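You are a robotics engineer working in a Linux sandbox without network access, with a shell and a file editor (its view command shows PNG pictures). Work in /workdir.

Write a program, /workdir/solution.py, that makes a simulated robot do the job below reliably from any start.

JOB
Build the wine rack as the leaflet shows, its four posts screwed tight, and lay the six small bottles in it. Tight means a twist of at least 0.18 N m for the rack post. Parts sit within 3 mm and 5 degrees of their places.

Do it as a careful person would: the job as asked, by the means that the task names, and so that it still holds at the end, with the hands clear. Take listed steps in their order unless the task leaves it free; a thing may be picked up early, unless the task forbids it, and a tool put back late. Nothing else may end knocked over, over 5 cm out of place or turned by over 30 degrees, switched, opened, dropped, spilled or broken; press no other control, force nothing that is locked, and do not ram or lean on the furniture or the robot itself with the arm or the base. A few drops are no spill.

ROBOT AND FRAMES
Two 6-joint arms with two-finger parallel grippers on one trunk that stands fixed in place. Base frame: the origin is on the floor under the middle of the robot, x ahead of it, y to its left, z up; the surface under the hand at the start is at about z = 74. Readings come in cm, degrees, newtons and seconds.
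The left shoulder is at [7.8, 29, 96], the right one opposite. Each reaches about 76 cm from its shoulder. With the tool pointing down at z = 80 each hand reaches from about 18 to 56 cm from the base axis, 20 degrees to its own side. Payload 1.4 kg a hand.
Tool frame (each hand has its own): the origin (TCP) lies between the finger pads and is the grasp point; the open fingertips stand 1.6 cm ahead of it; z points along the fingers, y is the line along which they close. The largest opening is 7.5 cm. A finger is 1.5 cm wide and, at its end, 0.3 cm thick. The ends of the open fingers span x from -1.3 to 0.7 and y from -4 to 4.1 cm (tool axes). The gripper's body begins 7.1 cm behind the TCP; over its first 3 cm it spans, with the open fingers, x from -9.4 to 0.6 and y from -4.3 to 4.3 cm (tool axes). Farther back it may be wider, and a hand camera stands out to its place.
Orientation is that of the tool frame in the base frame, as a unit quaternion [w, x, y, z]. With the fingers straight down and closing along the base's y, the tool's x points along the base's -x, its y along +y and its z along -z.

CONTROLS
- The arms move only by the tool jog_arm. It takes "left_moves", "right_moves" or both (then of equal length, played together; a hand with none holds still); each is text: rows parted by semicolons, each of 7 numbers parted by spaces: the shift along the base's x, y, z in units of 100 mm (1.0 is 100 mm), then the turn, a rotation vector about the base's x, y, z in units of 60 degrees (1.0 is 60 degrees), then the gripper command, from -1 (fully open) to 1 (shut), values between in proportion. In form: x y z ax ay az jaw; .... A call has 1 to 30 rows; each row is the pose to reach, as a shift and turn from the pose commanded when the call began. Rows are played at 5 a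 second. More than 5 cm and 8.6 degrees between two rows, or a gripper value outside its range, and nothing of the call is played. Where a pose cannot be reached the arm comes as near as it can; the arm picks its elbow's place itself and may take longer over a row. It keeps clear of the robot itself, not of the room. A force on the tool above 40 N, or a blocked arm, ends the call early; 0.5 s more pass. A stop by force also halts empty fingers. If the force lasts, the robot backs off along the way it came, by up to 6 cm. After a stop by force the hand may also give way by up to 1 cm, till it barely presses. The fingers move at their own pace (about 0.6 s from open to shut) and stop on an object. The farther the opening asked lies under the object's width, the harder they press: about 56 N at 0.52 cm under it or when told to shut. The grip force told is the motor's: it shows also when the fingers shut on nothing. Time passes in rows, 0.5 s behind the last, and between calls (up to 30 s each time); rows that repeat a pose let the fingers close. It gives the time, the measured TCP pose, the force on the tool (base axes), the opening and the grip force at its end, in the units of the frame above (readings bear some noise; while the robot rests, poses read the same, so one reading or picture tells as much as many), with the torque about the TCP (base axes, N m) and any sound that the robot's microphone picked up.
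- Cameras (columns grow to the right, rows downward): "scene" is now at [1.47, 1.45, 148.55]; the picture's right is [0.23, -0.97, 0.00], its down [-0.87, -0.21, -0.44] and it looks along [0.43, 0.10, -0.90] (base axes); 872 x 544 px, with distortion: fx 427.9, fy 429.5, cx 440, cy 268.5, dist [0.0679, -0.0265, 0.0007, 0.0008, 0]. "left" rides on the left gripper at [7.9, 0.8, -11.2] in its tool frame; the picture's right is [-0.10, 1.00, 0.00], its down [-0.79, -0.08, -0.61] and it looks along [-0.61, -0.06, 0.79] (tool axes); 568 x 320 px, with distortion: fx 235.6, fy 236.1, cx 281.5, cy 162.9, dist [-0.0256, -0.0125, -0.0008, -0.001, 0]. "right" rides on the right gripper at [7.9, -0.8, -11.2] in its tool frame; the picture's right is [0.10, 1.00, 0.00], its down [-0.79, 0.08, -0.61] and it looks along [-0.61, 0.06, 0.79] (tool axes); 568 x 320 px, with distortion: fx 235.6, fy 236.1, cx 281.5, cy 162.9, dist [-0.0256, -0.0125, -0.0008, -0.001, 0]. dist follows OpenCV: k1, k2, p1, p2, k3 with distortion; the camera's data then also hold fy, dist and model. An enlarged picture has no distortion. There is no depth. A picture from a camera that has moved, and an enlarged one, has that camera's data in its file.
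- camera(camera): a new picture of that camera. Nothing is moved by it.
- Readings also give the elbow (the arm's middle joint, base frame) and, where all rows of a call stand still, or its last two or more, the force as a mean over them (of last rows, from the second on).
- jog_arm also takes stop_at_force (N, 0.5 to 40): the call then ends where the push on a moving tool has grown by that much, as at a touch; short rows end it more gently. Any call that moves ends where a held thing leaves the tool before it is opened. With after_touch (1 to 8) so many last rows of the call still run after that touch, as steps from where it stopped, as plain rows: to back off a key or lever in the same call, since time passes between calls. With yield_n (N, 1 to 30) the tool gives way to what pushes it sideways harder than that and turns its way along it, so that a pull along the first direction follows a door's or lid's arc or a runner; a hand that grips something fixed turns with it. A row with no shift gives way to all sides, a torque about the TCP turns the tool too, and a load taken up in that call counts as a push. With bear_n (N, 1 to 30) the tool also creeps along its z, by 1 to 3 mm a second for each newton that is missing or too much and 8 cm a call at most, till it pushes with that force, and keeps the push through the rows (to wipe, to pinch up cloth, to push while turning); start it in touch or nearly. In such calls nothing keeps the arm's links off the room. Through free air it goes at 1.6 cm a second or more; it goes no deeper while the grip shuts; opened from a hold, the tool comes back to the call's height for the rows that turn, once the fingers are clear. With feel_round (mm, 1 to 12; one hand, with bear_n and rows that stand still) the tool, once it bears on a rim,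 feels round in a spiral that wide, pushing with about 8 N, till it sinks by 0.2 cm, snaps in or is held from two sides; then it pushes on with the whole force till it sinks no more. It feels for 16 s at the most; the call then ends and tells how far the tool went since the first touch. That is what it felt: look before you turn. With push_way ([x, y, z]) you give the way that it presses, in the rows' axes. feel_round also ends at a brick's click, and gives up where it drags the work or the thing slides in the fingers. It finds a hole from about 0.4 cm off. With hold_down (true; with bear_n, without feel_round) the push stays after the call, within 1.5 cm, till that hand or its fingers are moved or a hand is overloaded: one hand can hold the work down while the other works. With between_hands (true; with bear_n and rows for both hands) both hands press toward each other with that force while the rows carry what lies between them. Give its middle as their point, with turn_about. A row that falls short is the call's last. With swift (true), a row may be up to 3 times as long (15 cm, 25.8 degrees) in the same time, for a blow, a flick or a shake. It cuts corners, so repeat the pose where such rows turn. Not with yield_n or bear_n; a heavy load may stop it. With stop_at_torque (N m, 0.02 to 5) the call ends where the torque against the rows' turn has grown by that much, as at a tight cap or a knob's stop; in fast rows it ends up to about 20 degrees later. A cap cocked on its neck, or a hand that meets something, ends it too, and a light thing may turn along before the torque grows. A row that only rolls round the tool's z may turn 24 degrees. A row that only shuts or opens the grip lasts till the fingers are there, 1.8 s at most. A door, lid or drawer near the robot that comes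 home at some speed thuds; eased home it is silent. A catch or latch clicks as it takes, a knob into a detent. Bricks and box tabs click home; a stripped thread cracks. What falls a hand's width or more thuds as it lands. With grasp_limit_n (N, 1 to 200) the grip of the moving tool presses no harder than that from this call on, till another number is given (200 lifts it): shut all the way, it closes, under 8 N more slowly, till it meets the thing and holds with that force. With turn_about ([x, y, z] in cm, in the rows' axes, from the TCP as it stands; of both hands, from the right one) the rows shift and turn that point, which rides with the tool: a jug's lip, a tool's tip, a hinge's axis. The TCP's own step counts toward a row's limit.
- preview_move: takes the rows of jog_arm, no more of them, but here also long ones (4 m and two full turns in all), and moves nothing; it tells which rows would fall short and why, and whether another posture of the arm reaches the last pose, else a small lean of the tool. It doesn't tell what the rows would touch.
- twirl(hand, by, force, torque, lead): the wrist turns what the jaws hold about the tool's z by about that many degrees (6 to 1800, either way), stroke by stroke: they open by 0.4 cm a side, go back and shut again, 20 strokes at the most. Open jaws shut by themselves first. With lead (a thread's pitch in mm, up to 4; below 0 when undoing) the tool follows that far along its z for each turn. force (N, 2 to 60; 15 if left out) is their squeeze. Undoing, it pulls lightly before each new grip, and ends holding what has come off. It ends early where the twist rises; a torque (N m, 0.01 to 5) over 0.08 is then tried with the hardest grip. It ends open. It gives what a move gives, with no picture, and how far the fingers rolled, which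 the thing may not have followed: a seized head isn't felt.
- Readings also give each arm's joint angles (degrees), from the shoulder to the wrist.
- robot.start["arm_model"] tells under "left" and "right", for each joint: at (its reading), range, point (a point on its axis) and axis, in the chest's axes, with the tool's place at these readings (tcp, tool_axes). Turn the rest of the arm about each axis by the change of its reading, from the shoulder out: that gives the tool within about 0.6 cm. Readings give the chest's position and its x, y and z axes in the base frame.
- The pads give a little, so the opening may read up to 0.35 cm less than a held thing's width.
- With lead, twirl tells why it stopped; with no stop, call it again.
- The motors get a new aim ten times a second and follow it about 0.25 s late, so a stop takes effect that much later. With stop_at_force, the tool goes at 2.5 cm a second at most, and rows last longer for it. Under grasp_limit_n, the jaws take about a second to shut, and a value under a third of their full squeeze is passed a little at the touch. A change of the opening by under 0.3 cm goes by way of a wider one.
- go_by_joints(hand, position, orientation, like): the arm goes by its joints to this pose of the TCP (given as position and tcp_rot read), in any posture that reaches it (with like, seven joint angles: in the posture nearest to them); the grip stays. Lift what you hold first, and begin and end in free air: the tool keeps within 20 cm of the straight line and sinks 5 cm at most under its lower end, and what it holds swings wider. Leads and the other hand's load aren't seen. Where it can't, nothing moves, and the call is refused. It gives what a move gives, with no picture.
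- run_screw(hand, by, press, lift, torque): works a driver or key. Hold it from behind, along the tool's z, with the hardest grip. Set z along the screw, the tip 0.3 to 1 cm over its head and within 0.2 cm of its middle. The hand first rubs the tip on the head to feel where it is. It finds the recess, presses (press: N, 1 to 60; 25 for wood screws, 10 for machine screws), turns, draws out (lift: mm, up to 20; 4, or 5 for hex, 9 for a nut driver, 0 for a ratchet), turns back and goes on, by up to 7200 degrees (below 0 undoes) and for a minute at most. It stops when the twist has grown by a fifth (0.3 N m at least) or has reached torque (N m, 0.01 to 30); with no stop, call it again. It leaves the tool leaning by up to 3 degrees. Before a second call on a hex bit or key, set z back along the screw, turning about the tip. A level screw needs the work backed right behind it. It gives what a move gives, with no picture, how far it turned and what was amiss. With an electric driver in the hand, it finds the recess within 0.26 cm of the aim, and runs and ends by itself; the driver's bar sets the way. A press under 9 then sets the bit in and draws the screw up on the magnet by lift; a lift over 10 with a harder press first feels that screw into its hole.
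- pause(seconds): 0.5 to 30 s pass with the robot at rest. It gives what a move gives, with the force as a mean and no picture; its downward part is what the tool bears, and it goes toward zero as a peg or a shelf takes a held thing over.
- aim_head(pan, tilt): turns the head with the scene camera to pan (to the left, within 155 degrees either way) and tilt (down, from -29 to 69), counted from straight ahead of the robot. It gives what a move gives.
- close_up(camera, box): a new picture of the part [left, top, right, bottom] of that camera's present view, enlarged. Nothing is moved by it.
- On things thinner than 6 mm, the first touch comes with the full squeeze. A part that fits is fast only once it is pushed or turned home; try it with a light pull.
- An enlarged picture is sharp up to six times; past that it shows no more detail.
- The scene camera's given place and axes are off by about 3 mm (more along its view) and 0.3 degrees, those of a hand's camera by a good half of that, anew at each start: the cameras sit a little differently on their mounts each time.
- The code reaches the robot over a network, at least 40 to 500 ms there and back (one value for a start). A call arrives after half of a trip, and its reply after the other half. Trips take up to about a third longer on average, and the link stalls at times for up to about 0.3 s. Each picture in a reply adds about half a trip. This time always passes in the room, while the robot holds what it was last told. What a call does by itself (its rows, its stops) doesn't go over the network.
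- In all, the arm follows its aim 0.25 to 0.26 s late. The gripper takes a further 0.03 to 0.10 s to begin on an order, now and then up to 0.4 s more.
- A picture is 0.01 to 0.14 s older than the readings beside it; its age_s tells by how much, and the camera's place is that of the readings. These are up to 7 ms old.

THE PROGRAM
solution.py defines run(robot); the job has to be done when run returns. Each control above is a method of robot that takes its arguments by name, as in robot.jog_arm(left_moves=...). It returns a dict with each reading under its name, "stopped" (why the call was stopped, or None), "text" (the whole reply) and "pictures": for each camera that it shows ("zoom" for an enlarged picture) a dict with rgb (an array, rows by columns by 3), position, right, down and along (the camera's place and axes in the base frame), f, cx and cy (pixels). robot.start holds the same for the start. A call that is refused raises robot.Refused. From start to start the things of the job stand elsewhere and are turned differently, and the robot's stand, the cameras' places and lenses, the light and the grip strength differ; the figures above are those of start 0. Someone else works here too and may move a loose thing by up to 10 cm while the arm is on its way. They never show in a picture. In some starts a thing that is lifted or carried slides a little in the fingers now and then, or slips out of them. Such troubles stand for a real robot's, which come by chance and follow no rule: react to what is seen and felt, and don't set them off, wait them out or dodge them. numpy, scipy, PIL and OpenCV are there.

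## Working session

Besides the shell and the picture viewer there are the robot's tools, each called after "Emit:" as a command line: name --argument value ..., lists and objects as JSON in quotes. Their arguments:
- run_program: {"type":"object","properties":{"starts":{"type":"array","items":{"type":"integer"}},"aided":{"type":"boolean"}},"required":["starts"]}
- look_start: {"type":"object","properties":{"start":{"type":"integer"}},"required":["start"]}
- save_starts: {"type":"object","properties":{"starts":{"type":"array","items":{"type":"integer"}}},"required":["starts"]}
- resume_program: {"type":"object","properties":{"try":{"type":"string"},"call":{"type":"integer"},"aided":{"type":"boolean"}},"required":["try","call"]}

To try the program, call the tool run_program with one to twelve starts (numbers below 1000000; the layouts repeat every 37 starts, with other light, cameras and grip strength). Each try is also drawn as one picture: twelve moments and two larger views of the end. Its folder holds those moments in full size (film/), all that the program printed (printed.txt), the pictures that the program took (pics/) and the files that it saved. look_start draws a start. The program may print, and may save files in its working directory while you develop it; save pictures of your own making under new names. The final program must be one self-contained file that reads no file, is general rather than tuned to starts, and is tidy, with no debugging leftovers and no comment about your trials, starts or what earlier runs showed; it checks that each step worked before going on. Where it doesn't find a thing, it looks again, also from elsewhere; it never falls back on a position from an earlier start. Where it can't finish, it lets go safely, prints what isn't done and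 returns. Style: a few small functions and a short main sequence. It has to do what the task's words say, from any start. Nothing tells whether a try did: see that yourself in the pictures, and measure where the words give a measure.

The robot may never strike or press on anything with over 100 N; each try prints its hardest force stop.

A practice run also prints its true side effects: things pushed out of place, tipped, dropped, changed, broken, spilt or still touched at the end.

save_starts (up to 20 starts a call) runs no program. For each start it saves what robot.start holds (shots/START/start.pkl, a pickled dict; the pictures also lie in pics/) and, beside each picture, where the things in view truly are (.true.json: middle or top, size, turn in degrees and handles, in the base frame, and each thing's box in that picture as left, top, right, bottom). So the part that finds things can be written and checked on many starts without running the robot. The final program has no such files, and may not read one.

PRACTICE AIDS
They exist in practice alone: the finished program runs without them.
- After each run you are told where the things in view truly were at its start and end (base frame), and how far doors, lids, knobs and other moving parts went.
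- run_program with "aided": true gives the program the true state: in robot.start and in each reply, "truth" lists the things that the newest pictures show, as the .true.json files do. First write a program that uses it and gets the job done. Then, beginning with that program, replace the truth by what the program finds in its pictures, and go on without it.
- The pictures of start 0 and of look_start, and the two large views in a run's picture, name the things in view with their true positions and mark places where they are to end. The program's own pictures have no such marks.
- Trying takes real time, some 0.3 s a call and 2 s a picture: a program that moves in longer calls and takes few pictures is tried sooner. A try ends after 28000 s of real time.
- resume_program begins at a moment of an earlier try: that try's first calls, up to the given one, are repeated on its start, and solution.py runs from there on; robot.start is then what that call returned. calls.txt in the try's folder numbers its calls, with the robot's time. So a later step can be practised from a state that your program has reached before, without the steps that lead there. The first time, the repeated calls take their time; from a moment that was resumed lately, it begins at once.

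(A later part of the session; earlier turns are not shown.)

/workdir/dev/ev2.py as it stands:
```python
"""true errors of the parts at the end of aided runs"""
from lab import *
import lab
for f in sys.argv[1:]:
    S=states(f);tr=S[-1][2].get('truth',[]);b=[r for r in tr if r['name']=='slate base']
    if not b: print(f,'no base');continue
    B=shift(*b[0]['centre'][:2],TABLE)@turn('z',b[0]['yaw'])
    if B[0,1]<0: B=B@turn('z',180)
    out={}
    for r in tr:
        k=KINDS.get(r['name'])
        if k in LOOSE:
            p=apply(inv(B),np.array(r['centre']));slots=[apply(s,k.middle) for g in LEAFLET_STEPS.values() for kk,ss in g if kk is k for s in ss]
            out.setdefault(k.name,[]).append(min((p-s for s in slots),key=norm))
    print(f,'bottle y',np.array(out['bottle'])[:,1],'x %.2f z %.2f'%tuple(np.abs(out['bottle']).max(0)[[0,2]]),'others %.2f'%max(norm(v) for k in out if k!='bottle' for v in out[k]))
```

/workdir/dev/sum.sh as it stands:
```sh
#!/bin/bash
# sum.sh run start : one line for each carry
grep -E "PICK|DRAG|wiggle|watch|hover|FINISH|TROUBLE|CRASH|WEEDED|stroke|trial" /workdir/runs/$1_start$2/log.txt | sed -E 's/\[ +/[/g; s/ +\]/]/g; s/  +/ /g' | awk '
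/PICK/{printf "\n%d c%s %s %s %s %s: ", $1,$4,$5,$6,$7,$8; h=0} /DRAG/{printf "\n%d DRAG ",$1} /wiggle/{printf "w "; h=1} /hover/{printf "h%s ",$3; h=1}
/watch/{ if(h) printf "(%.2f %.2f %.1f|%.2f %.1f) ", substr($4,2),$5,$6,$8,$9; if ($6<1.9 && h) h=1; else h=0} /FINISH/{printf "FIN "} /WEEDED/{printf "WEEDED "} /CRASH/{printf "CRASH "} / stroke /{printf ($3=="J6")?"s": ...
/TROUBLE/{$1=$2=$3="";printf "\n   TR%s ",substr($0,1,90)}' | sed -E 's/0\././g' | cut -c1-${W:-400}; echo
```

Emit:
run_program --starts '[71,151,162,174,149,148,156,158,159,163,165,166]' --aided true

```text
start 71: the program ran to its end; ended at 1226 s after 719 calls; force stops 0; side effects: none; picture: runs/033_start71/film.png
truly, at the start (base frame, cm): slate base middle [45.4, 7.1, 76.1], turned 175.0 degrees; neck rail middle [45.0, 23.5, 76.6], turned 0.0 degrees; bottle rail middle [49.5, 27.3, 76.2], turned -1.0 degrees; cross tie middle [37.7, 50.0, 74.6], turned 7.0 degrees; small merlot bottle middle [43.6, 41.9, 84.0], turned 109.0 degrees; small merlot bottle middle [57.6, 53.2, 83.2], turned 165.0 degrees; small merlot bottle middle [60.5, 39.0, 84.0], turned 81.0 degrees; neck rail middle [46.0, -19.3, 76.6], turned 0.0 degrees; bottle rail middle [46.0, -24.5, 76.2], turned 0.0 degrees; cross tie middle [49.0, -12.2, 74.6], turned -10.0 degrees; small merlot bottle middle [32.4, -12.6, 83.2], turned -178.0 degrees; small merlot bottle middle [62.1, -35.3, 84.0], turned -52.0 degrees; small merlot bottle middle [36.9, -39.3, 84.0], turned -110.0 degrees; rack post middle [57.3, 45.1, 79.8], turned 153.0 degrees; rack post middle [50.0, 37.4, 79.8], turned 21.0 degrees; rack post middle [43.1, -6.5, 79.0], turned 79.0 degrees
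truly, at the end (base frame, cm): slate base middle [36.0, 2.8, 76.1], turned 95.0 degrees; neck rail middle [45.0, 23.5, 76.6], turned 0.0 degrees; bottle rail middle [49.5, 27.3, 76.2], turned -1.0 degrees; cross tie middle [37.7, 50.0, 74.6], turned 7.0 degrees; small merlot bottle middle [43.6, 41.9, 84.0], turned 109.0 degrees; small merlot bottle middle [57.6, 53.2, 83.2], turned 165.0 degrees; small merlot bottle middle [60.5, 39.0, 84.0], turned 81.0 degrees; neck rail middle [30.6, 2.3, 77.4], turned 95.0 degrees; bottle rail middle [41.5, 3.2, 77.0], turned 95.0 degrees; cross tie middle [43.6, -50.5, 74.6], turned 22.0 degrees; small merlot bottle middle [27.0, -49.3, 83.2], turned 18.0 degrees; small merlot bottle middle [62.1, -35.3, 84.0], turned -52.0 degrees; small merlot bottle middle [36.9, -39.3, 84.0], turned -110.0 degrees; rack post middle [29.5, 15.8, 82.2], turned 109.0 degrees; rack post middle [40.4, 16.7, 82.2], turned -70.0 degrees; rack post middle [31.6, -11.1, 82.2], turned 120.0 degrees
trouble: no way to move a post
trouble: no way to move a post
trouble: no way to move a post
trouble: no way to move a post
trouble: no way to move a post
trouble: no way to move a post
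trouble: no way to move a post
trouble: no way to move a post
trouble: no way to move a post
trouble: no way to move a post
trouble: no way to move a post
not done: the posts, the lower bottles, the upper rails, the cross ties, the upper bottles
2517 s real 149 s cpu

start 151: the program ran to its end; ended at 1013 s after 505 calls; force stops 0; side effects: none; picture: runs/033_start151/film.png
truly, at the start (base frame, cm): slate base middle [38.0, -12.1, 76.1], turned -88.0 degrees; neck rail middle [35.9, 8.4, 76.6], turned 0.0 degrees; bottle rail middle [35.9, 13.6, 76.2], turned 0.0 degrees; cross tie middle [44.4, 19.3, 75.4], turned 0.0 degrees; small merlot bottle middle [20.1, 23.9, 84.0], turned -104.0 degrees; small merlot bottle middle [40.4, 30.8, 84.0], turned -112.0 degrees; small merlot bottle middle [26.3, 40.7, 83.2], turned -94.0 degrees; neck rail middle [42.4, -63.6, 75.9], turned 165.0 degrees; bottle rail middle [35.0, -38.7, 76.2], turned 0.0 degrees; cross tie middle [43.5, -44.5, 75.4], turned 0.0 degrees; small merlot bottle middle [19.4, -51.5, 84.0], turned -91.0 degrees; small merlot bottle middle [27.8, -14.0, 76.4], turned 175.0 degrees; small merlot bottle middle [66.0, -50.5, 76.7], turned 135.0 degrees; rack post middle [27.2, 26.4, 79.8], turned -147.0 degrees; rack post middle [37.4, 40.8, 79.0], turned 90.0 degrees; rack post middle [26.2, -54.6, 79.8], turned -122.0 degrees
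truly, at the end (base frame, cm): slate base middle [38.0, -12.1, 76.1], turned -87.0 degrees; neck rail middle [32.6, -12.4, 77.4], turned 92.0 degrees; bottle rail middle [35.9, 13.6, 76.2], turned 0.0 degrees; cross tie middle [44.4, 19.3, 75.4], turned 0.0 degrees; small merlot bottle middle [20.1, 23.9, 84.0], turned -104.0 degrees; small merlot bottle middle [40.4, 30.8, 84.0], turned -112.0 degrees; small merlot bottle middle [26.3, 40.7, 83.2], turned -94.0 degrees; neck rail middle [42.4, -63.6, 75.9], turned 165.0 degrees; bottle rail middle [43.6, -11.9, 77.0], turned 93.0 degrees; cross tie middle [43.5, -44.5, 75.4], turned 0.0 degrees; small merlot bottle middle [19.4, -51.5, 84.0], turned -91.0 degrees; small merlot bottle middle [27.8, -14.0, 76.4], turned 175.0 degrees; small merlot bottle middle [66.0, -50.5, 76.7], turned 135.0 degrees; rack post middle [42.9, 1.7, 82.2], turned -119.0 degrees; rack post middle [31.9, 1.2, 82.2], turned -15.0 degrees; rack post middle [44.1, -25.3, 82.2], turned 69.0 degrees
trouble: the post is not where it was
trouble: no way to move a post
trouble: no way to move a post
trouble: no way to move a post
trouble: no way to move a post
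trouble: no way to move a post
trouble: no way to move a post
trouble: no way to move a post
trouble: no way to move a post
trouble: no way to move a post
trouble: no way to move a post
trouble: no way to move a post
not done: the posts, the lower bottles, the upper rails, the cross ties, the upper bottles
2329 s real 125 s cpu

start 162: the program ran to its end; ended at 1961 s after 1143 calls; force stops 0; side effects: none; picture: runs/033_start162/film.png
truly, at the start (base frame, cm): slate base middle [34.2, -18.5, 76.1], turned 0.0 degrees; neck rail middle [31.1, 0.3, 76.3], turned -26.0 degrees; bottle rail middle [34.9, 14.3, 76.2], turned 3.0 degrees; cross tie middle [43.5, 19.6, 75.4], turned 2.0 degrees; small merlot bottle middle [24.2, 20.2, 77.2], turned 133.0 degrees; small merlot bottle middle [31.7, 41.2, 83.2], turned -137.0 degrees; small merlot bottle middle [39.0, 44.3, 76.4], turned 0.0 degrees; neck rail middle [35.0, -33.5, 76.6], turned 0.0 degrees; bottle rail middle [35.0, -38.7, 76.2], turned 0.0 degrees; cross tie middle [38.4, -42.9, 75.4], turned 6.0 degrees; small merlot bottle middle [20.5, -52.5, 84.0], turned -114.0 degrees; small merlot bottle middle [34.1, -60.3, 83.2], turned 49.0 degrees; small merlot bottle middle [65.6, -51.5, 76.8], turned -95.0 degrees; rack post middle [48.6, 40.2, 79.0], turned -82.0 degrees; rack post middle [34.1, 17.8, 76.1], turned -110.0 degrees; rack post middle [26.3, -45.4, 79.8], turned -42.0 degrees
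truly, at the end (base frame, cm): slate base middle [37.4, -11.3, 76.1], turned 82.0 degrees; neck rail middle [32.1, -10.5, 86.0], turned -98.0 degrees; bottle rail middle [42.9, -12.0, 85.6], turned 82.0 degrees; cross tie middle [39.4, 2.1, 86.4], turned -8.0 degrees; small merlot bottle middle [38.9, -3.9, 88.1], turned 82.0 degrees; small merlot bottle middle [38.7, -3.9, 79.5], turned 82.0 degrees; small merlot bottle middle [37.9, -11.3, 88.1], turned -100.0 degrees; neck rail middle [32.0, -10.5, 77.4], turned 82.0 degrees; bottle rail middle [42.8, -12.1, 77.0], turned 82.0 degrees; cross tie middle [35.7, -24.7, 86.4], turned -8.0 degrees; small merlot bottle middle [37.7, -11.4, 79.5], turned 81.0 degrees; small merlot bottle middle [36.6, -18.8, 79.5], turned -97.0 degrees; small merlot bottle middle [36.9, -18.8, 88.1], turned 81.0 degrees; rack post middle [44.7, 1.3, 82.2], turned -137.0 degrees; rack post middle [30.1, -23.9, 82.2], turned -74.0 degrees; rack post middle [41.0, -25.5, 82.2], turned 7.0 degrees
trouble: something has been moved
done
4127 s real 217 s cpu

start 174: the program ran to its end; ended at 2330 s after 1276 calls; force stops 0; side effects: none; picture: runs/033_start174/film.png
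truly, at the start (base frame, cm): slate base middle [37.5, -2.5, 76.1], turned -90.0 degrees; neck rail middle [35.0, 18.5, 76.6], turned 0.0 degrees; bottle rail middle [35.0, 23.7, 76.2], turned 0.0 degrees; cross tie middle [43.5, 29.5, 75.4], turned 0.0 degrees; small merlot bottle middle [22.1, 41.3, 84.0], turned -64.0 degrees; small merlot bottle middle [38.9, 47.1, 83.2], turned -102.0 degrees; small merlot bottle middle [39.8, 39.5, 84.0], turned -66.0 degrees; neck rail middle [35.0, -23.5, 76.6], turned 0.0 degrees; bottle rail middle [32.4, -33.6, 76.2], turned 167.0 degrees; cross tie middle [50.5, -10.6, 74.6], turned -89.0 degrees; small merlot bottle middle [27.5, -44.0, 84.0], turned -11.0 degrees; small merlot bottle middle [37.1, -60.7, 76.3], turned -177.0 degrees; small merlot bottle middle [48.3, -53.1, 83.2], turned 27.0 degrees; rack post middle [50.2, 48.7, 75.3], turned -3.0 degrees; rack post middle [19.6, 9.5, 79.0], turned 94.0 degrees; rack post middle [58.4, -36.8, 75.3], turned -85.0 degrees
truly, at the end (base frame, cm): slate base middle [37.5, -2.5, 76.1], turned -90.0 degrees; neck rail middle [32.1, -2.4, 77.4], turned -90.0 degrees; bottle rail middle [43.1, -2.4, 85.6], turned -90.0 degrees; cross tie middle [37.4, 11.0, 86.4], turned 0.0 degrees; small merlot bottle middle [37.8, 5.0, 88.1], turned -89.0 degrees; small merlot bottle middle [38.0, -2.5, 79.5], turned 90.0 degrees; small merlot bottle middle [37.9, 5.1, 79.5], turned 91.0 degrees; neck rail middle [32.0, -2.6, 86.0], turned 91.0 degrees; bottle rail middle [43.0, -2.5, 77.0], turned -90.0 degrees; cross tie middle [37.6, -16.0, 86.4], turned 0.0 degrees; small merlot bottle middle [38.0, -9.9, 79.5], turned -90.0 degrees; small merlot bottle middle [38.0, -10.0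, 88.1], turned 90.0 degrees; small merlot bottle middle [37.8, -2.5, 88.1], turned -89.0 degrees; rack post middle [32.0, 11.0, 82.2], turned 54.0 degrees; rack post middle [32.1, -16.0, 82.2], turned 29.0 degrees; rack post middle [43.0, 11.0, 82.2], turned 149.0 degrees
done
4856 s real 227 s cpu

start 149: the program ran to its end; ended at 1901 s after 1111 calls; force stops 0; side effects: none; picture: runs/033_start149/film.png
truly, at the start (base frame, cm): slate base middle [34.0, 2.5, 76.1], turned -91.0 degrees; neck rail middle [35.2, 24.0, 76.6], turned -2.0 degrees; bottle rail middle [35.4, 29.2, 76.2], turned -2.0 degrees; cross tie middle [21.1, 50.7, 75.2], turned -85.0 degrees; small merlot bottle middle [28.7, 41.4, 84.0], turned -22.0 degrees; small merlot bottle middle [36.9, 60.9, 76.3], turned -179.0 degrees; small merlot bottle middle [44.9, 44.2, 84.0], turned 1.0 degrees; neck rail middle [35.0, -18.5, 76.6], turned 0.0 degrees; bottle rail middle [31.5, -47.0, 75.4], turned 176.0 degrees; cross tie middle [38.4, -24.3, 75.4], turned 180.0 degrees; small merlot bottle middle [22.9, -25.1, 84.0], turned 164.0 degrees; small merlot bottle middle [64.5, -21.7, 76.4], turned 88.0 degrees; small merlot bottle middle [49.5, -36.0, 84.0], turned -59.0 degrees; rack post middle [22.0, 35.3, 79.8], turned 86.0 degrees; rack post middle [18.4, 12.2, 79.0], turned 10.0 degrees; rack post middle [46.7, -8.8, 79.0], turned 79.0 degrees
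truly, at the end (base frame, cm): slate base middle [34.1, 2.5, 76.1], turned -91.0 degrees; neck rail middle [28.6, 2.5, 77.4], turned -91.0 degrees; bottle rail middle [39.7, 2.4, 77.0], turned -91.0 degrees; cross tie middle [34.2, 16.0, 86.4], turned 179.0 degrees; small merlot bottle middle [34.5, 2.4, 88.1], turned 89.0 degrees; small merlot bottle middle [34.7, 9.9, 88.1], turned -93.0 degrees; small merlot bottle middle [34.5, 2.4, 79.5], turned 89.0 degrees; neck rail middle [28.6, 2.6, 86.0], turned 89.0 degrees; bottle rail middle [39.6, 2.3, 85.6], turned -91.0 degrees; cross tie middle [33.9, -11.1, 86.4], turned 179.0 degrees; small merlot bottle middle [34.5, -5.1, 79.5], turned -91.0 degrees; small merlot bottle middle [34.5, -5.0, 88.1], turned -89.0 degrees; small merlot bottle middle [34.6, 9.9, 79.5], turned 89.0 degrees; rack post middle [39.8, 15.9, 82.2], turned 79.0 degrees; rack post middle [28.8, 16.1, 82.2], turned -71.0 degrees; rack post middle [39.4, -11.1, 82.2], turned 130.0 degrees
trouble: no post was found
done
4092 s real 221 s cpu

start 148: the program ran to its end; ended at 1724 s after 1124 calls; force stops 0; side effects: none; picture: runs/033_start148/film.png
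truly, at the start (base frame, cm): slate base middle [40.8, 2.2, 76.1], turned -86.0 degrees; neck rail middle [35.0, 23.5, 76.6], turned 0.0 degrees; bottle rail middle [35.0, 28.7, 76.2], turned 0.0 degrees; cross tie middle [43.5, 40.0, 75.4], turned -100.0 degrees; small merlot bottle middle [20.8, 56.7, 83.2], turned -153.0 degrees; small merlot bottle middle [35.0, 54.4, 83.2], turned -32.0 degrees; small merlot bottle middle [46.8, 55.5, 83.2], turned -107.0 degrees; neck rail middle [35.0, -18.5, 76.6], turned 0.0 degrees; bottle rail middle [35.0, -23.7, 76.2], turned 0.0 degrees; cross tie middle [46.8, -32.0, 75.4], turned 6.0 degrees; small merlot bottle middle [23.7, -7.8, 83.2], turned 61.0 degrees; small merlot bottle middle [32.6, -29.3, 84.0], turned -3.0 degrees; small merlot bottle middle [66.5, -42.1, 76.5], turned -96.0 degrees; rack post middle [50.1, 44.6, 79.8], turned -158.0 degrees; rack post middle [26.2, 15.7, 79.0], turned -132.0 degrees; rack post middle [54.9, -23.6, 79.0], turned -76.0 degrees
truly, at the end (base frame, cm): slate base middle [40.8, 2.2, 76.1], turned -85.0 degrees; neck rail middle [35.3, 1.8, 77.4], turned -85.0 degrees; bottle rail middle [46.4, 2.6, 77.0], turned -85.0 degrees; cross tie middle [39.8, 15.6, 86.4], turned -175.0 degrees; small merlot bottle middle [41.1, 2.2, 79.5], turned -86.0 degrees; small merlot bottle middle [40.7, 9.7, 79.5], turned 96.0 degrees; small merlot bottle middle [41.8, -5.3, 79.5], turned 94.0 degrees; neck rail middle [35.4, 1.7, 86.0], turned 94.0 degrees; bottle rail middle [46.3, 2.6, 85.6], turned -86.0 degrees; cross tie middle [41.9, -11.3, 86.4], turned 5.0 degrees; small merlot bottle middle [41.9, -5.3, 88.1], turned 95.0 degrees; small merlot bottle middle [41.1, 2.2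, 88.1], turned 95.0 degrees; small merlot bottle middle [40.7, 9.7, 88.1], turned -87.0 degrees; rack post middle [45.2, 16.1, 82.2], turned 164.0 degrees; rack post middle [34.3, 15.3, 82.2], turned -74.0 degrees; rack post middle [47.4, -10.8, 82.2], turned -13.0 degrees
trouble: the right arm was stopped: stopped in row 3 (right hand): the arm was blocked; the commanded pose is now the measured one
done
3810 s real 193 s cpu

start 156: the program ran to its end; ended at 1991 s after 1200 calls; force stops 0; side effects: none; picture: runs/033_start156/film.png
truly, at the start (base frame, cm): slate base middle [37.5, -2.5, 76.1], turned -90.0 degrees; neck rail middle [35.0, 18.5, 76.6], turned 0.0 degrees; bottle rail middle [35.0, 23.7, 76.2], turned 0.0 degrees; cross tie middle [36.1, 35.3, 75.4], turned 1.0 degrees; small merlot bottle middle [23.2, 45.5, 83.2], turned 55.0 degrees; small merlot bottle middle [36.3, 45.8, 83.2], turned -25.0 degrees; small merlot bottle middle [48.3, 40.4, 84.0], turned -67.0 degrees; neck rail middle [39.3, -23.4, 76.6], turned -5.0 degrees; bottle rail middle [40.9, -28.5, 76.2], turned 0.0 degrees; cross tie middle [46.3, -35.3, 75.4], turned 176.0 degrees; small merlot bottle middle [31.5, -42.4, 84.0], turned -68.0 degrees; small merlot bottle middle [33.7, -51.3, 83.2], turned 155.0 degrees; small merlot bottle middle [44.5, -60.5, 76.4], turned 1.0 degrees; rack post middle [26.2, -2.9, 79.0], turned -9.0 degrees; rack post middle [27.3, 29.8, 79.8], turned 167.0 degrees; rack post middle [20.8, -17.5, 79.0], turned -26.0 degrees
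truly, at the end (base frame, cm): slate base middle [37.5, -2.6, 76.1], turned -90.0 degrees; neck rail middle [32.1, -2.6, 77.4], turned -90.0 degrees; bottle rail middle [43.0, -2.5, 85.6], turned -90.0 degrees; cross tie middle [37.6, 10.9, 86.4], turned -1.0 degrees; small merlot bottle middle [38.1, 5.0, 88.1], turned 90.0 degrees; small merlot bottle middle [37.9, -2.5, 88.1], turned 90.0 degrees; small merlot bottle middle [37.9, -10.1, 79.5], turned 89.0 degrees; neck rail middle [31.9, -2.5, 86.0], turned 90.0 degrees; bottle rail middle [43.0, -2.7, 77.0], turned 90.0 degrees; cross tie middle [37.3, -16.0, 86.4], turned 180.0 degrees; small merlot bottle middle [38.0, 4.9, 79.5], turned 89.0 degrees; small merlot bottle middle [38.0, -2.6, 79.5], turned -90.0 degrees; small merlot bottle middle [37.9, -10.0, 88.1], turned -92.0 degrees; rack post middle [32.1, 11.0, 82.2], turned 45.0 degrees; rack post middle [43.1, 10.9, 82.2], turned 65.0 degrees; rack post middle [42.9, -16.1, 82.2], turned 10.0 degrees
trouble: the bottle rail is not where it was
done
4171 s real 207 s cpu

start 158: the program ran to its end; ended at 2180 s after 1361 calls; force stops 0; side effects: none; picture: runs/033_start158/film.png
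truly, at the start (base frame, cm): slate base middle [34.9, -7.5, 76.1], turned -91.0 degrees; neck rail middle [35.0, 13.5, 76.6], turned 0.0 degrees; bottle rail middle [35.0, 18.7, 76.2], turned 0.0 degrees; cross tie middle [43.5, 24.5, 75.4], turned 0.0 degrees; small merlot bottle middle [33.4, 43.3, 83.2], turned 69.0 degrees; small merlot bottle middle [22.4, 42.6, 83.2], turned 74.0 degrees; small merlot bottle middle [42.7, 34.2, 84.0], turned 153.0 degrees; neck rail middle [34.3, -27.4, 76.6], turned 0.0 degrees; bottle rail middle [34.3, -32.6, 76.2], turned 0.0 degrees; cross tie middle [49.7, -51.7, 75.4], turned 81.0 degrees; small merlot bottle middle [23.3, -57.5, 83.2], turned -39.0 degrees; small merlot bottle middle [39.9, -44.1, 84.0], turned 162.0 degrees; small merlot bottle middle [31.2, -37.6, 84.0], turned -80.0 degrees; rack post middle [48.1, -1.4, 79.0], turned -137.0 degrees; rack post middle [22.6, -12.5, 79.0], turned -137.0 degrees; rack post middle [49.5, -11.5, 79.0], turned -124.0 degrees
truly, at the end (base frame, cm): slate base middle [34.8, -7.5, 76.1], turned -91.0 degrees; neck rail middle [29.3, -7.5, 86.0], turned -91.0 degrees; bottle rail middle [40.3, -7.6, 77.0], turned -91.0 degrees; cross tie middle [34.9, 6.0, 86.4], turned 0.0 degrees; small merlot bottle middle [35.3, 0.0, 88.1], turned 90.0 degrees; small merlot bottle middle [35.1, -15.0, 88.1], turned 90.0 degrees; small merlot bottle middle [35.2, -7.5, 88.1], turned -91.0 degrees; neck rail middle [29.2, -7.5, 77.4], turned 89.0 degrees; bottle rail middle [40.2, -7.6, 85.6], turned 89.0 degrees; cross tie middle [34.6, -21.0, 86.4], turned 0.0 degrees; small merlot bottle middle [35.1, -7.6, 79.5], turned 89.0 degrees; small merlot bottle middle [35.1, -15.1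, 79.5], turned -91.0 degrees; small merlot bottle middle [35.1, -0.1, 79.5], turned 89.0 degrees; rack post middle [29.0, -20.9, 82.2], turned 119.0 degrees; rack post middle [40.0, -21.1, 82.2], turned -157.0 degrees; rack post middle [29.5, 6.1, 82.2], turned -40.0 degrees
done
4751 s real 232 s cpu

start 159: the program ran to its end; ended at 2905 s after 1451 calls; force stops 0; side effects: none; picture: runs/033_start159/film.png
truly, at the start (base frame, cm): slate base middle [42.5, 2.5, 76.1], turned -90.0 degrees; neck rail middle [40.0, 23.5, 76.6], turned 0.0 degrees; bottle rail middle [46.9, 28.3, 76.2], turned -179.0 degrees; cross tie middle [54.0, 44.6, 75.4], turned 127.0 degrees; small merlot bottle middle [30.2, 51.2, 83.2], turned -15.0 degrees; small merlot bottle middle [38.3, 40.7, 84.0], turned 108.0 degrees; small merlot bottle middle [35.2, 59.6, 76.4], turned -15.0 degrees; neck rail middle [40.0, -18.5, 76.6], turned 0.0 degrees; bottle rail middle [40.0, -23.7, 76.2], turned 0.0 degrees; cross tie middle [50.1, -29.5, 75.4], turned 20.0 degrees; small merlot bottle middle [42.1, -46.3, 83.2], turned 52.0 degrees; small merlot bottle middle [33.6, -55.1, 76.4], turned 2.0 degrees; small merlot bottle middle [30.3, -29.0, 84.0], turned 168.0 degrees; rack post middle [32.0, 35.1, 79.8], turned -150.0 degrees; rack post middle [27.2, 39.9, 79.8], turned 157.0 degrees; rack post middle [61.5, -21.4, 79.0], turned -82.0 degrees
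truly, at the end (base frame, cm): slate base middle [41.2, 2.9, 76.1], turned -85.0 degrees; neck rail middle [35.8, 2.4, 77.4], turned -85.0 degrees; bottle rail middle [46.8, 3.4, 77.0], turned 95.0 degrees; cross tie middle [40.0, 16.4, 86.4], turned 5.0 degrees; small merlot bottle middle [41.7, 3.0, 79.5], turned -87.0 degrees; small merlot bottle middle [41.4, 3.0, 88.1], turned -85.0 degrees; small merlot bottle middle [24.1, 69.3, 76.4], turned -55.0 degrees; neck rail middle [35.8, 2.4, 86.0], turned 95.0 degrees; bottle rail middle [46.7, 3.5, 85.6], turned 96.0 degrees; cross tie middle [42.5, -10.6, 86.4], turned 5.0 degrees; small merlot bottle middle [42.4, -4.5, 79.5], turned -85.0 degrees; small merlot bottle middle [42.4, -4.5, 88.1], turned 96.0 degrees; small merlot bottle middle [41.0, 10.4, 79.5], turned -85.0 degrees; rack post middle [45.5, 16.9, 82.2], turned -131.0 degrees; rack post middle [34.5, 15.9, 82.2], turned 24.0 degrees; rack post middle [47.9, -10.0, 82.2], turned -124.0 degrees
trouble: the bottle rail does not sit in the fingers as it should
trouble: the left arm was stopped: stopped in row 1 (left hand): the held thing left the tool; the commanded pose is now the measured one
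trouble: the left arm was stopped: stopped in row 13 (left hand): the held thing left the tool; the commanded pose is now the measured one
trouble: no way to move a bottle
trouble: no way to move a bottle
trouble: no bottle was found
trouble: no way to move a bottle
trouble: the bottle is not where it was
trouble: no bottle was found
trouble: no way to move a bottle
trouble: no bottle was found
trouble: no way to move a bottle
trouble: no way to move a bottle
not done: the upper bottles
5396 s real 305 s cpu

start 163: the program ran to its end; ended at 1739 s after 1213 calls; force stops 0; side effects: none; picture: runs/033_start163/film.png
truly, at the start (base frame, cm): slate base middle [39.2, -2.1, 76.1], turned -87.0 degrees; neck rail middle [34.9, 17.1, 76.6], turned -179.0 degrees; bottle rail middle [35.0, 23.7, 76.2], turned 0.0 degrees; cross tie middle [43.5, 29.5, 75.4], turned 0.0 degrees; small merlot bottle middle [32.8, 36.0, 84.0], turned -156.0 degrees; small merlot bottle middle [28.7, 50.2, 83.2], turned -118.0 degrees; small merlot bottle middle [44.6, 49.4, 83.2], turned -38.0 degrees; neck rail middle [34.6, -22.5, 76.6], turned -1.0 degrees; bottle rail middle [34.5, -27.7, 76.2], turned 0.0 degrees; cross tie middle [41.0, -52.4, 74.6], turned -179.0 degrees; small merlot bottle middle [27.4, -53.2, 83.2], turned 70.0 degrees; small merlot bottle middle [20.2, -35.1, 84.0], turned 158.0 degrees; small merlot bottle middle [49.9, -33.7, 84.0], turned -140.0 degrees; rack post middle [48.2, 37.1, 79.8], turned 29.0 degrees; rack post middle [20.2, 8.7, 79.0], turned 57.0 degrees; rack post middle [34.7, -34.0, 79.8], turned -63.0 degrees
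truly, at the end (base frame, cm): slate base middle [39.0, -2.0, 76.1], turned -86.0 degrees; neck rail middle [33.6, -2.4, 77.4], turned 94.0 degrees; bottle rail middle [44.6, -1.6, 85.6], turned -86.0 degrees; cross tie middle [38.1, 11.4, 86.4], turned 4.0 degrees; small merlot bottle middle [39.6, -2.0, 88.1], turned 94.0 degrees; small merlot bottle middle [38.9, 5.5, 79.5], turned 93.0 degrees; small merlot bottle middle [40.0, -9.5, 79.5], turned -88.0 degrees; neck rail middle [33.6, -2.4, 86.0], turned 94.0 degrees; bottle rail middle [44.5, -1.8, 77.0], turned 94.0 degrees; cross tie middle [40.0, -15.5, 86.4], turned -175.0 degrees; small merlot bottle middle [39.5, -2.0, 79.5], turned -87.0 degrees; small merlot bottle middle [39.1, 5.5, 88.1], turned 94.0 degrees; small merlot bottle middle [40.0, -9.5, 88.1], turned -85.0 degrees; rack post middle [32.6, 11.1, 82.2], turned -57.0 degrees; rack post middle [43.6, 11.8, 82.2], turned 49.0 degrees; rack post middle [45.4, -15.1, 82.2], turned 41.0 degrees
done
4113 s real 196 s cpu

start 165: the program ran to its end; ended at 1813 s after 1072 calls; force stops 0; side effects: none; picture: runs/033_start165/film.png
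truly, at the start (base frame, cm): slate base middle [34.8, -3.7, 76.1], turned -175.0 degrees; neck rail middle [35.0, 13.5, 76.6], turned 0.0 degrees; bottle rail middle [35.0, 18.7, 76.2], turned 0.0 degrees; cross tie middle [37.6, 30.2, 75.4], turned -48.0 degrees; small merlot bottle middle [25.7, 41.9, 83.2], turned 133.0 degrees; small merlot bottle middle [38.4, 42.5, 83.2], turned 88.0 degrees; small merlot bottle middle [50.5, 49.6, 76.3], turned 180.0 degrees; neck rail middle [35.0, -28.5, 76.6], turned 0.0 degrees; bottle rail middle [35.0, -33.7, 76.2], turned 0.0 degrees; cross tie middle [48.8, -41.5, 75.4], turned 144.0 degrees; small merlot bottle middle [21.8, -56.9, 83.2], turned 179.0 degrees; small merlot bottle middle [37.7, -51.6, 84.0], turned -101.0 degrees; small merlot bottle middle [47.0, -64.1, 76.3], turned 179.0 degrees; rack post middle [54.5, 16.7, 79.0], turned 104.0 degrees; rack post middle [19.7, 8.8, 79.0], turned -174.0 degrees; rack post middle [43.0, -24.2, 79.0], turned 129.0 degrees
truly, at the end (base frame, cm): slate base middle [39.2, -8.6, 76.1], turned -95.0 degrees; neck rail middle [33.7, -8.0, 86.0], turned -95.0 degrees; bottle rail middle [44.7, -9.0, 85.6], turned 85.0 degrees; cross tie middle [40.4, 4.9, 86.4], turned -5.0 degrees; small merlot bottle middle [40.3, -1.2, 79.5], turned -95.0 degrees; small merlot bottle middle [39.7, -8.6, 88.1], turned -95.0 degrees; small merlot bottle middle [40.3, -1.1, 88.1], turned -95.0 degrees; neck rail middle [33.7, -8.1, 77.4], turned 85.0 degrees; bottle rail middle [44.6, -9.1, 77.0], turned 85.0 degrees; cross tie middle [38.0, -22.0, 86.4], turned 175.0 degrees; small merlot bottle middle [39.6, -8.6, 79.5], turned -93.0 degrees; small merlot bottle middle [39.0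, -16.1, 79.5], turned -97.0 degrees; small merlot bottle middle [38.8, -16.0, 88.1], turned 85.0 degrees; rack post middle [34.9, 5.3, 82.2], turned 63.0 degrees; rack post middle [45.9, 4.3, 82.2], turned -124.0 degrees; rack post middle [43.5, -22.6, 82.2], turned 103.0 degrees
done
3733 s real 179 s cpu

start 166: the program ran to its end; ended at 1735 s after 855 calls; force stops 0; side effects: none; picture: runs/033_start166/film.png
truly, at the start (base frame, cm): slate base middle [40.0, 2.0, 76.1], turned -81.0 degrees; neck rail middle [35.1, 22.6, 76.6], turned -1.0 degrees; bottle rail middle [35.1, 27.8, 76.2], turned -1.0 degrees; cross tie middle [43.7, 33.5, 75.4], turned -1.0 degrees; small merlot bottle middle [22.0, 40.7, 84.0], turned -97.0 degrees; small merlot bottle middle [28.0, 51.0, 83.2], turned 176.0 degrees; small merlot bottle middle [45.4, 51.9, 83.2], turned 62.0 degrees; neck rail middle [35.7, -18.8, 76.6], turned 1.0 degrees; bottle rail middle [35.8, -24.0, 76.2], turned 1.0 degrees; cross tie middle [50.8, -30.5, 75.4], turned 163.0 degrees; small merlot bottle middle [37.5, -32.5, 84.0], turned 36.0 degrees; small merlot bottle middle [48.9, -48.3, 83.2], turned -165.0 degrees; small merlot bottle middle [27.9, -39.2, 84.0], turned 22.0 degrees; rack post middle [37.8, 44.3, 79.8], turned 175.0 degrees; rack post middle [28.5, 38.2, 79.8], turned -57.0 degrees; rack post middle [55.9, -39.9, 79.0], turned -123.0 degrees
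truly, at the end (base frame, cm): slate base middle [40.0, 2.0, 76.1], turned -81.0 degrees; neck rail middle [34.6, 1.0, 77.4], turned -81.0 degrees; bottle rail middle [45.4, 2.8, 77.0], turned -81.0 degrees; cross tie middle [37.8, 15.2, 86.4], turned 10.0 degrees; small merlot bottle middle [39.1, 9.3, 88.1], turned -80.0 degrees; small merlot bottle middle [39.2, 9.3, 79.5], turned 99.0 degrees; small merlot bottle middle [41.7, -5.5, 79.5], turned 100.0 degrees; neck rail middle [34.7, 1.0, 86.0], turned 99.0 degrees; bottle rail middle [45.5, 2.8, 85.6], turned -80.0 degrees; cross tie middle [42.4, -11.4, 86.4], turned -171.0 degrees; small merlot bottle middle [41.8, -5.4, 88.1], turned 100.0 degrees; small merlot bottle middle [40.4, 2.0, 79.5], turned -80.0 degrees; small merlot bottle middle [40.5, 2.0, 88.1], turned -80.0 degrees; rack post middle [32.4, 14.4, 82.2], turned 24.0 degrees; rack post middle [43.2, 16.2, 82.2], turned -33.0 degrees; rack post middle [47.7, -10.5, 82.2], turned -44.0 degrees
done
3692 s real 152 s cpu
```

```bash
cd /workdir/dev; python ev2.py 033_start{162,174,149,148,156,158,159,163,165,166}; for s in 162 174 149 148 156 158 159 163 165 166; do echo == $s; grep -E "MEASURED|SLID" ../runs/033_start$s/log.txt | sed -E 's/\[ +/[/g; s/ +\]/]/g; s/  +/ /g'; done
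```

```text
033_start162 bottle y [ 0.16 -0.04  0.2   0.01 -0.05  0.25] x 0.07 z 0.00 others 0.21
033_start174 bottle y [-0.   0.2  0.1  0.2  0.2 -0. ] x 0.10 z 0.00 others 0.17
033_start149 bottle y [0.1  0.17 0.1  0.23 0.23 0.07] x 0.09 z 0.00 others 0.17
033_start148 bottle y [-0.    0.25  0.04  0.14 -0.    0.25] x 0.07 z 0.00 others 0.21
033_start156 bottle y [0.3 0.1 0.1 0.2 0.2 0.1] x 0.10 z 0.00 others 0.24
033_start158 bottle y [ 0.07  0.13  0.1   0.    0.13 -0.13] x 0.10 z 0.00 others 0.17
033_start159 bottle y [  0.21  -0.09 -11.55   0.25   0.25   0.15] x 60.14 z 3.10 others 0.17
033_start163 bottle y [0.3  0.12 0.17 0.2  0.32 0.17] x 0.05 z 0.00 others 0.21
033_start165 bottle y [ 0.15  0.2   0.14  0.1   0.15 -0.05] x 0.09 z 0.00 others 0.13
033_start166 bottle y [-0.05  0.05  0.21  0.32  0.1   0.19] x 0.17 z 0.00 others 0.31
== 162
 1425.0 MEASURED call 779 [-0.02 -0.04 -0.09] true [-0.05 -0.09 -0.12]
 1959.5 MEASURED call 1142 [0.07 0.05 0.08] true [0.16 0.13 0.2]
== 174
 1676.4 MEASURED call 899 [0.21 0.22 0.11] true [0.22 0.14 0.09]
 1676.4 SLIDE bottle(38,5,79.5) 0.22
 1715.5 SLID -0.01
 1728.1 MEASURED call 922 [0.2 0.04 0.11] true [0.22 0.04 0.1]
 1728.1 SLIDE bottle(38,-2,79.5) 0.2
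 1771.6 SLID 0.03
 1783.7 MEASURED call 948 [0.11 0.04 0.11] true [0.12 0.04 0.1]
 2328.2 MEASURED call 1275 [-0.06 0.01 0.11] true [-0.1 -0.08 0.08]
== 149
 1226.4 MEASURED call 680 [0.09 0.05 0.26] true [0.05 0.04 0.27]
 1226.4 SLIDE bottle(34,-5,79.5) 0.26
 1263.6 SLID 0.01
 1275.3 MEASURED call 705 [0.09 0.05 0.22] true [0.05 0.03 0.17]
 1275.3 SLIDE bottle(34,-5,79.6) 0.22
 1306.1 SLID -0.03
 1317.9 MEASURED call 724 [0.09 0.05 0.24] true [0.05 0.03 0.27]
 1317.9 SLIDE bottle(34,-5,79.6) 0.24
 1356.1 SLID 0.1
 1367.8 MEASURED call 749 [0.09 0.05 0.22] true [0.05 0.04 0.17]
 1367.8 SLIDE bottle(34,-5,79.6) 0.22
 1400.3 SLID 0.04
 1413.1 MEASURED call 769 [0.1 0.05 0.16] true [0.05 0.03 0.17]
 1856.6 MEASURED call 1087 [0.09 0.19 0.22] true [0.07 0.16 0.19]
 1856.6 SLIDE bottle(34,-5,88.2) 0.22
 1890.7 SLID 0.04
 1900.2 MEASURED call 1110 [0.05 0.16 0.15] true [-0.01 0.08 0.1]
== 148
 1107.4 MEASURED call 694 [-0.06 0.27 0.02] true [-0.07 0.22 0.03]
 1107.4 SLIDE bottle(41,10,79.5) 0.27
 1141.5 SLID -0.0
 1152.2 MEASURED call 718 [-0.05 0.17 0.03] true [-0.07 0.12 0.03]
 1627.8 MEASURED call 1075 [0.31 0.2 0.07] true [0.31 0.22 0.11]
 1627.8 SLIDE bottle(42,2,88.1) 0.31
 1666.3 SLID -0.05
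 1677.5 MEASURED call 1100 [-0.05 0.2 0.06] true [-0.08 0.22 0.11]
 1677.5 SLIDE bottle(42,-5,88.1) 0.2
 1711.7 SLID -0.03
 1722.5 MEASURED call 1123 [-0.04 0.11 0.08] true [-0.07 0.13 0.12]
== 156
 1175.9 MEASURED call 708 [0.27 0.17 0.22] true [0.25 0.09 0.21]
 1175.9 SLIDE bottle(38,-3,79.5) 0.27
 1213.0 SLID 0.08
 1225.8 MEASURED call 733 [0.19 0.18 0.23] true [0.15 0.09 0.21]
 1225.8 SLIDE bottle(38,-10,79.6) 0.23
 1260.3 SLID -0.0
 1272.9 MEASURED call 753 [0.18 0.18 0.23] true [0.15 0.1 0.21]
 1272.9 SLIDE bottle(38,-10,79.6) 0.23
 1312.2 SLID -0.0
 1324.8 MEASURED call 778 [0.18 0.17 0.18] true [0.15 0.09 0.21]
 1324.8 SLIDE bottle(38,-10,79.6) 0.18
 1364.5 SLID 0.01
 1378.0 MEASURED call 802 [0.18 0.17 0.14] true [0.15 0.1 0.11]
 1378.0 SLIDE bottle(38,-3,79.6) 0.18
 1410.3 SLID 0.03
 1421.2 MEASURED call 821 [0.2 0.19 0.15] true [0.15 0.09 0.11]
 1421.2 SLIDE bottle(38,-3,79.6) 0.2
 1459.8 SLID 0.1
 1470.5 MEASURED call 847 [0.18 0.18 0.14] true [0.15 0.1 0.11]
 1493.9 MEASURED call 861 [0.18 0.18 0.14] true [0.15 0.1 0.11]
 1948.2 MEASURED call 1179 [0.11 0.21 0.12] true [0.03 0.17 0.08]
 1948.2 SLIDE bottle(38,5,88.2) 0.21
 1979.7 SLID 0.04
 1989.9 MEASURED call 1199 [0.02 0.13 0.02] true [0. 0.15 0.06]
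== 158
 1562.0 MEASURED call 984 [0.01 0.19 -0.12] true [-0.01 0.13 -0.15]
 1562.0 SLIDE bottle(35,-15,79.5) 0.19
 1596.7 SLID 0.04
 1605.7 MEASURED call 1007 [0.02 0.11 -0.12] true [-0.01 0.13 -0.15]
 2039.3 MEASURED call 1293 [0.13 0.23 0.18] true [0.07 0.13 0.21]
 2039.3 SLIDE bottle(35,-0,88.2) 0.23
 2076.2 SLID 0.04
 2086.7 MEASURED call 1315 [0.15 0.24 0.19] true [0.09 0.15 0.23]
 2086.7 SLIDE bottle(35,-0,88.2) 0.24
 2125.0 SLID 0.0
 2135.5 MEASURED call 1338 [0.15 0.17 0.21] true [0.09 0.05 0.23]
 2135.5 SLIDE bottle(35,-15,88.2) 0.21
 2169.8 SLID 0.04
 2178.6 MEASURED call 1360 [0.12 0.15 0.07] true [0.05 0.01 0.09]
== 159
 1291.0 MEASURED call 725 [0.1 0.07 0.24] true [0.14 0.17 0.32]
 1291.0 SLIDE bottle(41,11,79.5) 0.24
 1328.2 SLID -0.12
 1338.8 MEASURED call 749 [0.13 0.09 0.08] true [0.14 0.17 0.11]
== 163
 1303.4 MEASURED call 897 [0.12 0.01 0.13] true [0.15 0.05 0.04]
 1737.7 MEASURED call 1212 [0.15 0.05 0.13] true [0.25 0.15 0.25]
== 165
 1234.8 MEASURED call 695 [0.07 0.15 0.15] true [0.04 0.1 0.08]
 1765.6 MEASURED call 1048 [0.19 0.17 -0.08] true [0.15 0.08 -0.09]
 1765.6 SLIDE bottle(39,-8,88.2) 0.19
 1801.7 SLID 0.05
 1811.1 MEASURED call 1071 [0.12 0.13 -0.13] true [0.11 0.04 -0.13]
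== 166
 1209.7 MEASURED call 558 [0.06 0.09 0.05] true [0.03 0.04 0.08]
 1732.8 MEASURED call 854 [0.06 0.14 -0.09] true [0.13 0.19 -0.05]
```

```bash
cd /workdir/dev; for s in 71 151; do echo == $s; W=200 ./sum.sh 033 $s | head -30;  grep -E "ADDED|find|SURVEY" ../runs/033_start$s/log.txt | cut -c1-420 | head -14; done
```

```text
== 71

83 DRAG 
83 c41 r post(43,-7,79.0) g0 cost: 
124 DRAG 
124 c66 r cross tie(49,-12,74.6) g0: 
161 DRAG 
209 DRAG 
209 c106 r bottle(32,-13,83.2) g5 cost: 
269 DRAG 
305 DRAG 
351 c170 r bottle rail(46,-25,76.2) g0: h15 (-.25 .10 2.5|.09 2.6) h7 (-.14 -.01 2.5|-.06 2.4) h7 (.04 .11 2.2|.06 2.2) FIN 
442 c242 r neck rail(46,-19,76.7) g0: h15 (-.20 .35 2.5|.32 2.6) h7 (.03 .10 1.9|-.03 2.1) FIN 
511 c300 r post(48,-35,79.8) g0 cost: h7 (.07 .03 .9|.08 .9) (.04 .03 3.0|.05 3.0) h7 (.10 -.09 .9|-.03 .9) (-.03 .09 3.2|.06 3.2) h7 (.08 -.06 .9|-.04 .9) (.00 .01 3.1|-.00 3.1) h7 (.16 -.16 .9|-.15 
740 c449 l post(50,37,79.8) g0 cost: h7 (.02 -.03 .3|.00 .3) sssssssFIN 
908 c526 l post(57,45,79.8) g6 cost: 
951 c549 l post(49,34,79.9) g0 cost: h11 (.14 -.18 .9|-.12 .9) (-.04 -.12 3.2|-.05 3.2) h7 (-.08 -.01 .3|.01 .3) sssssssSFIN 
   TR   647 no way to move a post 
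   TR   655 no way to move a post 
   TR   662 no way to move a post 
   TR   669 no way to move a post 
   TR   676 no way to move a post 
   TR   683 no way to move a post 
   TR   690 no way to move a post 
   TR   697 no way to move a post 
   TR   704 no way to move a post 
   TR   711 no way to move a post 
   TR   718 no way to move a post 

   13.0  find 1 3.7s ['base(46,7,76.1) 0.89', 'leaflet(75,1,88.3) 0.77', 'board(47,-31,74.4) 0.94', 'board(45,34,74.4) 0.59', 'bottle(63,-36,84.0) 0.86', 'bottle(37,-39,84.0) 0.81', 'bottle(44,42,84.0) 0.77', 'bottle(33,-13,83.2) 0.83', 'bottle(61,39,84.0) 0.74', 'bottle(58,53,83.2) 0.83', 'neck rail(45,23,76.6) 0.96', 'neck rail(46,-19,76.6) 0.92', 'bottle rail(50,27,76.2) 0.98', 'bottle rail(46,-25,76.2) 0.95', 'cr
   13.0  find 5 0.6 0.6s [] lacking ['post']
   30.3  find 9 0.6 0.5s [] lacking ['post']
   37.4  find 13 0.6 0.5s [] lacking ['post']
   42.6  find 15 0.6 0.4s [] lacking ['post']
   62.3  find 17 0.6 0.6s ['post(63,49,79.0) 0.58'] lacking []
   69.7  find 22 0.6 0.3s ['post(37,-5,75.3) 0.62'] lacking []
   74.9  find 25 0.6 0.5s [] lacking ['post']
   83.7  find 27 0.6 0.3s ['post(49,-48,75.3) 0.67'] lacking []
   83.7  ADDED ['post(67,-19,78.5) true-model [-23.95  12.23   0.52] yaw 79.0 tilt 0'] lacking []
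 1132.3 SURVEY call 647 True
 1144.2  find 308 2.8s ['bottle(60,39,84.0) 0.83', 'bottle(62,-35,84.0) 0.80', 'bottle(44,42,84.0) 0.84', 'bottle(37,-39,84.0) 0.78', 'bottle(27,-49,83.2) 0.74', 'bottle(57,53,83.2) 0.82', 'neck rail(45,24,76.6) 0.97', 'bottle rail(49,27,76.2) 0.97', 'cross tie(38,50,74.6) 0.97', 'cross tie(44,-51,74.6) 0.96'] lacking ['post']
 1144.2 SURVEY call 655 False
 1144.2  find 312 2.6s ['bottle(62,-35,84.0) 0.82', 'bottle(60,39,84.0) 0.86', 'bottle(44,42,84.0) 0.83', 'bottle(37,-39,84.0) 0.78', 'bottle(27,-49,83.2) 0.75', 'bottle(57,53,83.2) 0.83', 'neck rail(45,24,76.6) 0.97', 'bottle rail(49,27,76.2) 0.98', 'cross tie(38,50,74.6) 0.97', 'cross tie(44,-51,74.6) 0.97'] lacking ['post']
== 151

78 c31 l post(20,-4,75.3) g20 cost: 
   TR   57 the post is not where it was WEEDED 
153 c65 r bottle rail(35,-39,76.2) g0: h15 (.11 .06 1.7|.06 1.5) (.10 .07 1.4|.08 1.3) w (.11 .07 1.4|.12 1.3) w (.08 .07 .3|.05 .4) FIN 
239 c118 r neck rail(36,8,76.6) g7: h11 (.04 .24 1.3|.03 1.9) (.09 .13 -.0|.04 -.0) FIN 
302 c161 l post(38,41,79.0) g0 cost: h11 (.14 .05 1.0|.03 1.0) (-.11 -.19 3.0|-.14 3.0) h7 (.10 .01 1.0|.02 1.0) (-.04 -.08 3.0|-.05 3.0) h11 (-.05 -.05 .3|-.06 .3) sssssssFIN 
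527 c272 r post(26,-55,79.8) g0 cost: h7 (-.13 -.05 .4|-.07 .4) ssssssSFIN 
711 c351 l post(28,26,79.8) g0 cost: h15 (-.03 .04 .2|.09 .2) sssssssFIN 
   TR   439 no way to move a post 
   TR   447 no way to move a post 
   TR   454 no way to move a post 
   TR   461 no way to move a post 
   TR   467 no way to move a post 
   TR   473 no way to move a post 
   TR   479 no way to move a post 
   TR   485 no way to move a post 
   TR   491 no way to move a post 
   TR   497 no way to move a post 
   TR   504 no way to move a post 

   14.0  find 1 4.6s ['base(39,-12,76.1) 0.76', 'leaflet(65,-20,87.5) 1.00', 'board(36,-45,74.4) 1.00', 'board(37,19,74.4) 0.99', 'bottle(41,31,84.0) 0.92', 'bottle(28,-14,76.5) 0.93', 'bottle(20,-52,84.0) 0.81', 'bottle(27,41,83.2) 0.89', 'bottle(67,-51,76.5) 0.78', 'bottle(21,24,84.0) 0.75', 'neck rail(37,8,76.6) 0.90', 'neck rail(43,-64,75.8) 0.88', 'bottle rail(36,-39,76.2) 0.91', 'bottle rail(37,13,76.2) 0.88', 
   14.0  find 5 0.6 0.3s ['post(20,-4,75.3) 0.78'] lacking []
   14.0  ADDED ['post(20,-4,75.3) true-model [ 6.9  30.31  4.51] yaw -147.0 tilt 0'] lacking []
  143.9 SURVEY call 57 True
  153.6  find 27 2.8s ['bottle(28,-14,76.5) 0.86', 'bottle(41,31,84.0) 0.83', 'bottle(27,41,83.2) 0.90', 'bottle(66,-51,76.5) 0.79', 'bottle(19,-52,84.0) 0.78', 'bottle(21,24,84.0) 0.77', 'neck rail(36,8,76.6) 0.94', 'neck rail(42,-64,75.8) 0.96', 'bottle rail(35,-39,76.2) 0.95', 'bottle rail(36,13,76.2) 0.91', 'cross tie(45,19,75.4) 0.99', 'cross tie(44,-45,75.4) 0.98', 'post(26,-55,79.8) 0.97', 'post(38,41,79.0) 0.
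  907.8 SURVEY call 439 True
  923.5  find 202 2.6s ['bottle(28,-14,76.5) 0.85', 'bottle(21,24,84.0) 0.89', 'bottle(41,31,84.0) 0.85', 'bottle(27,41,83.2) 0.86', 'bottle(66,-51,76.5) 0.78', 'bottle(19,-52,84.0) 0.77', 'neck rail(42,-64,75.8) 0.96', 'bottle rail(36,13,76.2) 0.89', 'cross tie(45,19,75.4) 0.98', 'cross tie(44,-45,75.4) 0.97', 'post(52,35,75.3) 0.86'] lacking []
  923.5 SURVEY call 447 False
  923.5  find 206 2.9s ['bottle(41,31,84.0) 0.85', 'bottle(28,-14,76.5) 0.85', 'bottle(21,24,84.0) 0.92', 'bottle(27,41,83.2) 0.90', 'bottle(66,-51,76.5) 0.79', 'bottle(19,-52,84.0) 0.77', 'neck rail(42,-64,75.8) 0.96', 'bottle rail(36,13,76.2) 0.90', 'cross tie(45,19,75.4) 0.98', 'cross tie(44,-45,75.4) 0.97'] lacking ['post']
  923.5  find 207 0.6 0.4s ['post(52,35,75.3) 0.86'] lacking []
  923.5  ADDED ['post(52,35,75.3) true-model [ -9.04 -32.82   6.88] yaw -119.0 tilt 0'] lacking []
  923.5 SURVEY call 454 False
  923.5  find 212 3.0s ['bottle(41,31,84.0) 0.87', 'bottle(28,-14,76.5) 0.88', 'bottle(21,24,84.0) 0.90', 'bottle(27,41,83.2) 0.90', 'bottle(66,-51,76.5) 0.80', 'bottle(19,-52,84.0) 0.77', 'neck rail(42,-64,75.8) 0.96', 'bottle rail(36,13,76.2) 0.90', 'cross tie(45,19,75.4) 0.98', 'cross tie(44,-45,75.4) 0.97'] lacking ['post']
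  923.5  find 213 0.6 0.3s ['post(52,35,75.3) 0.82'] lacking []
```

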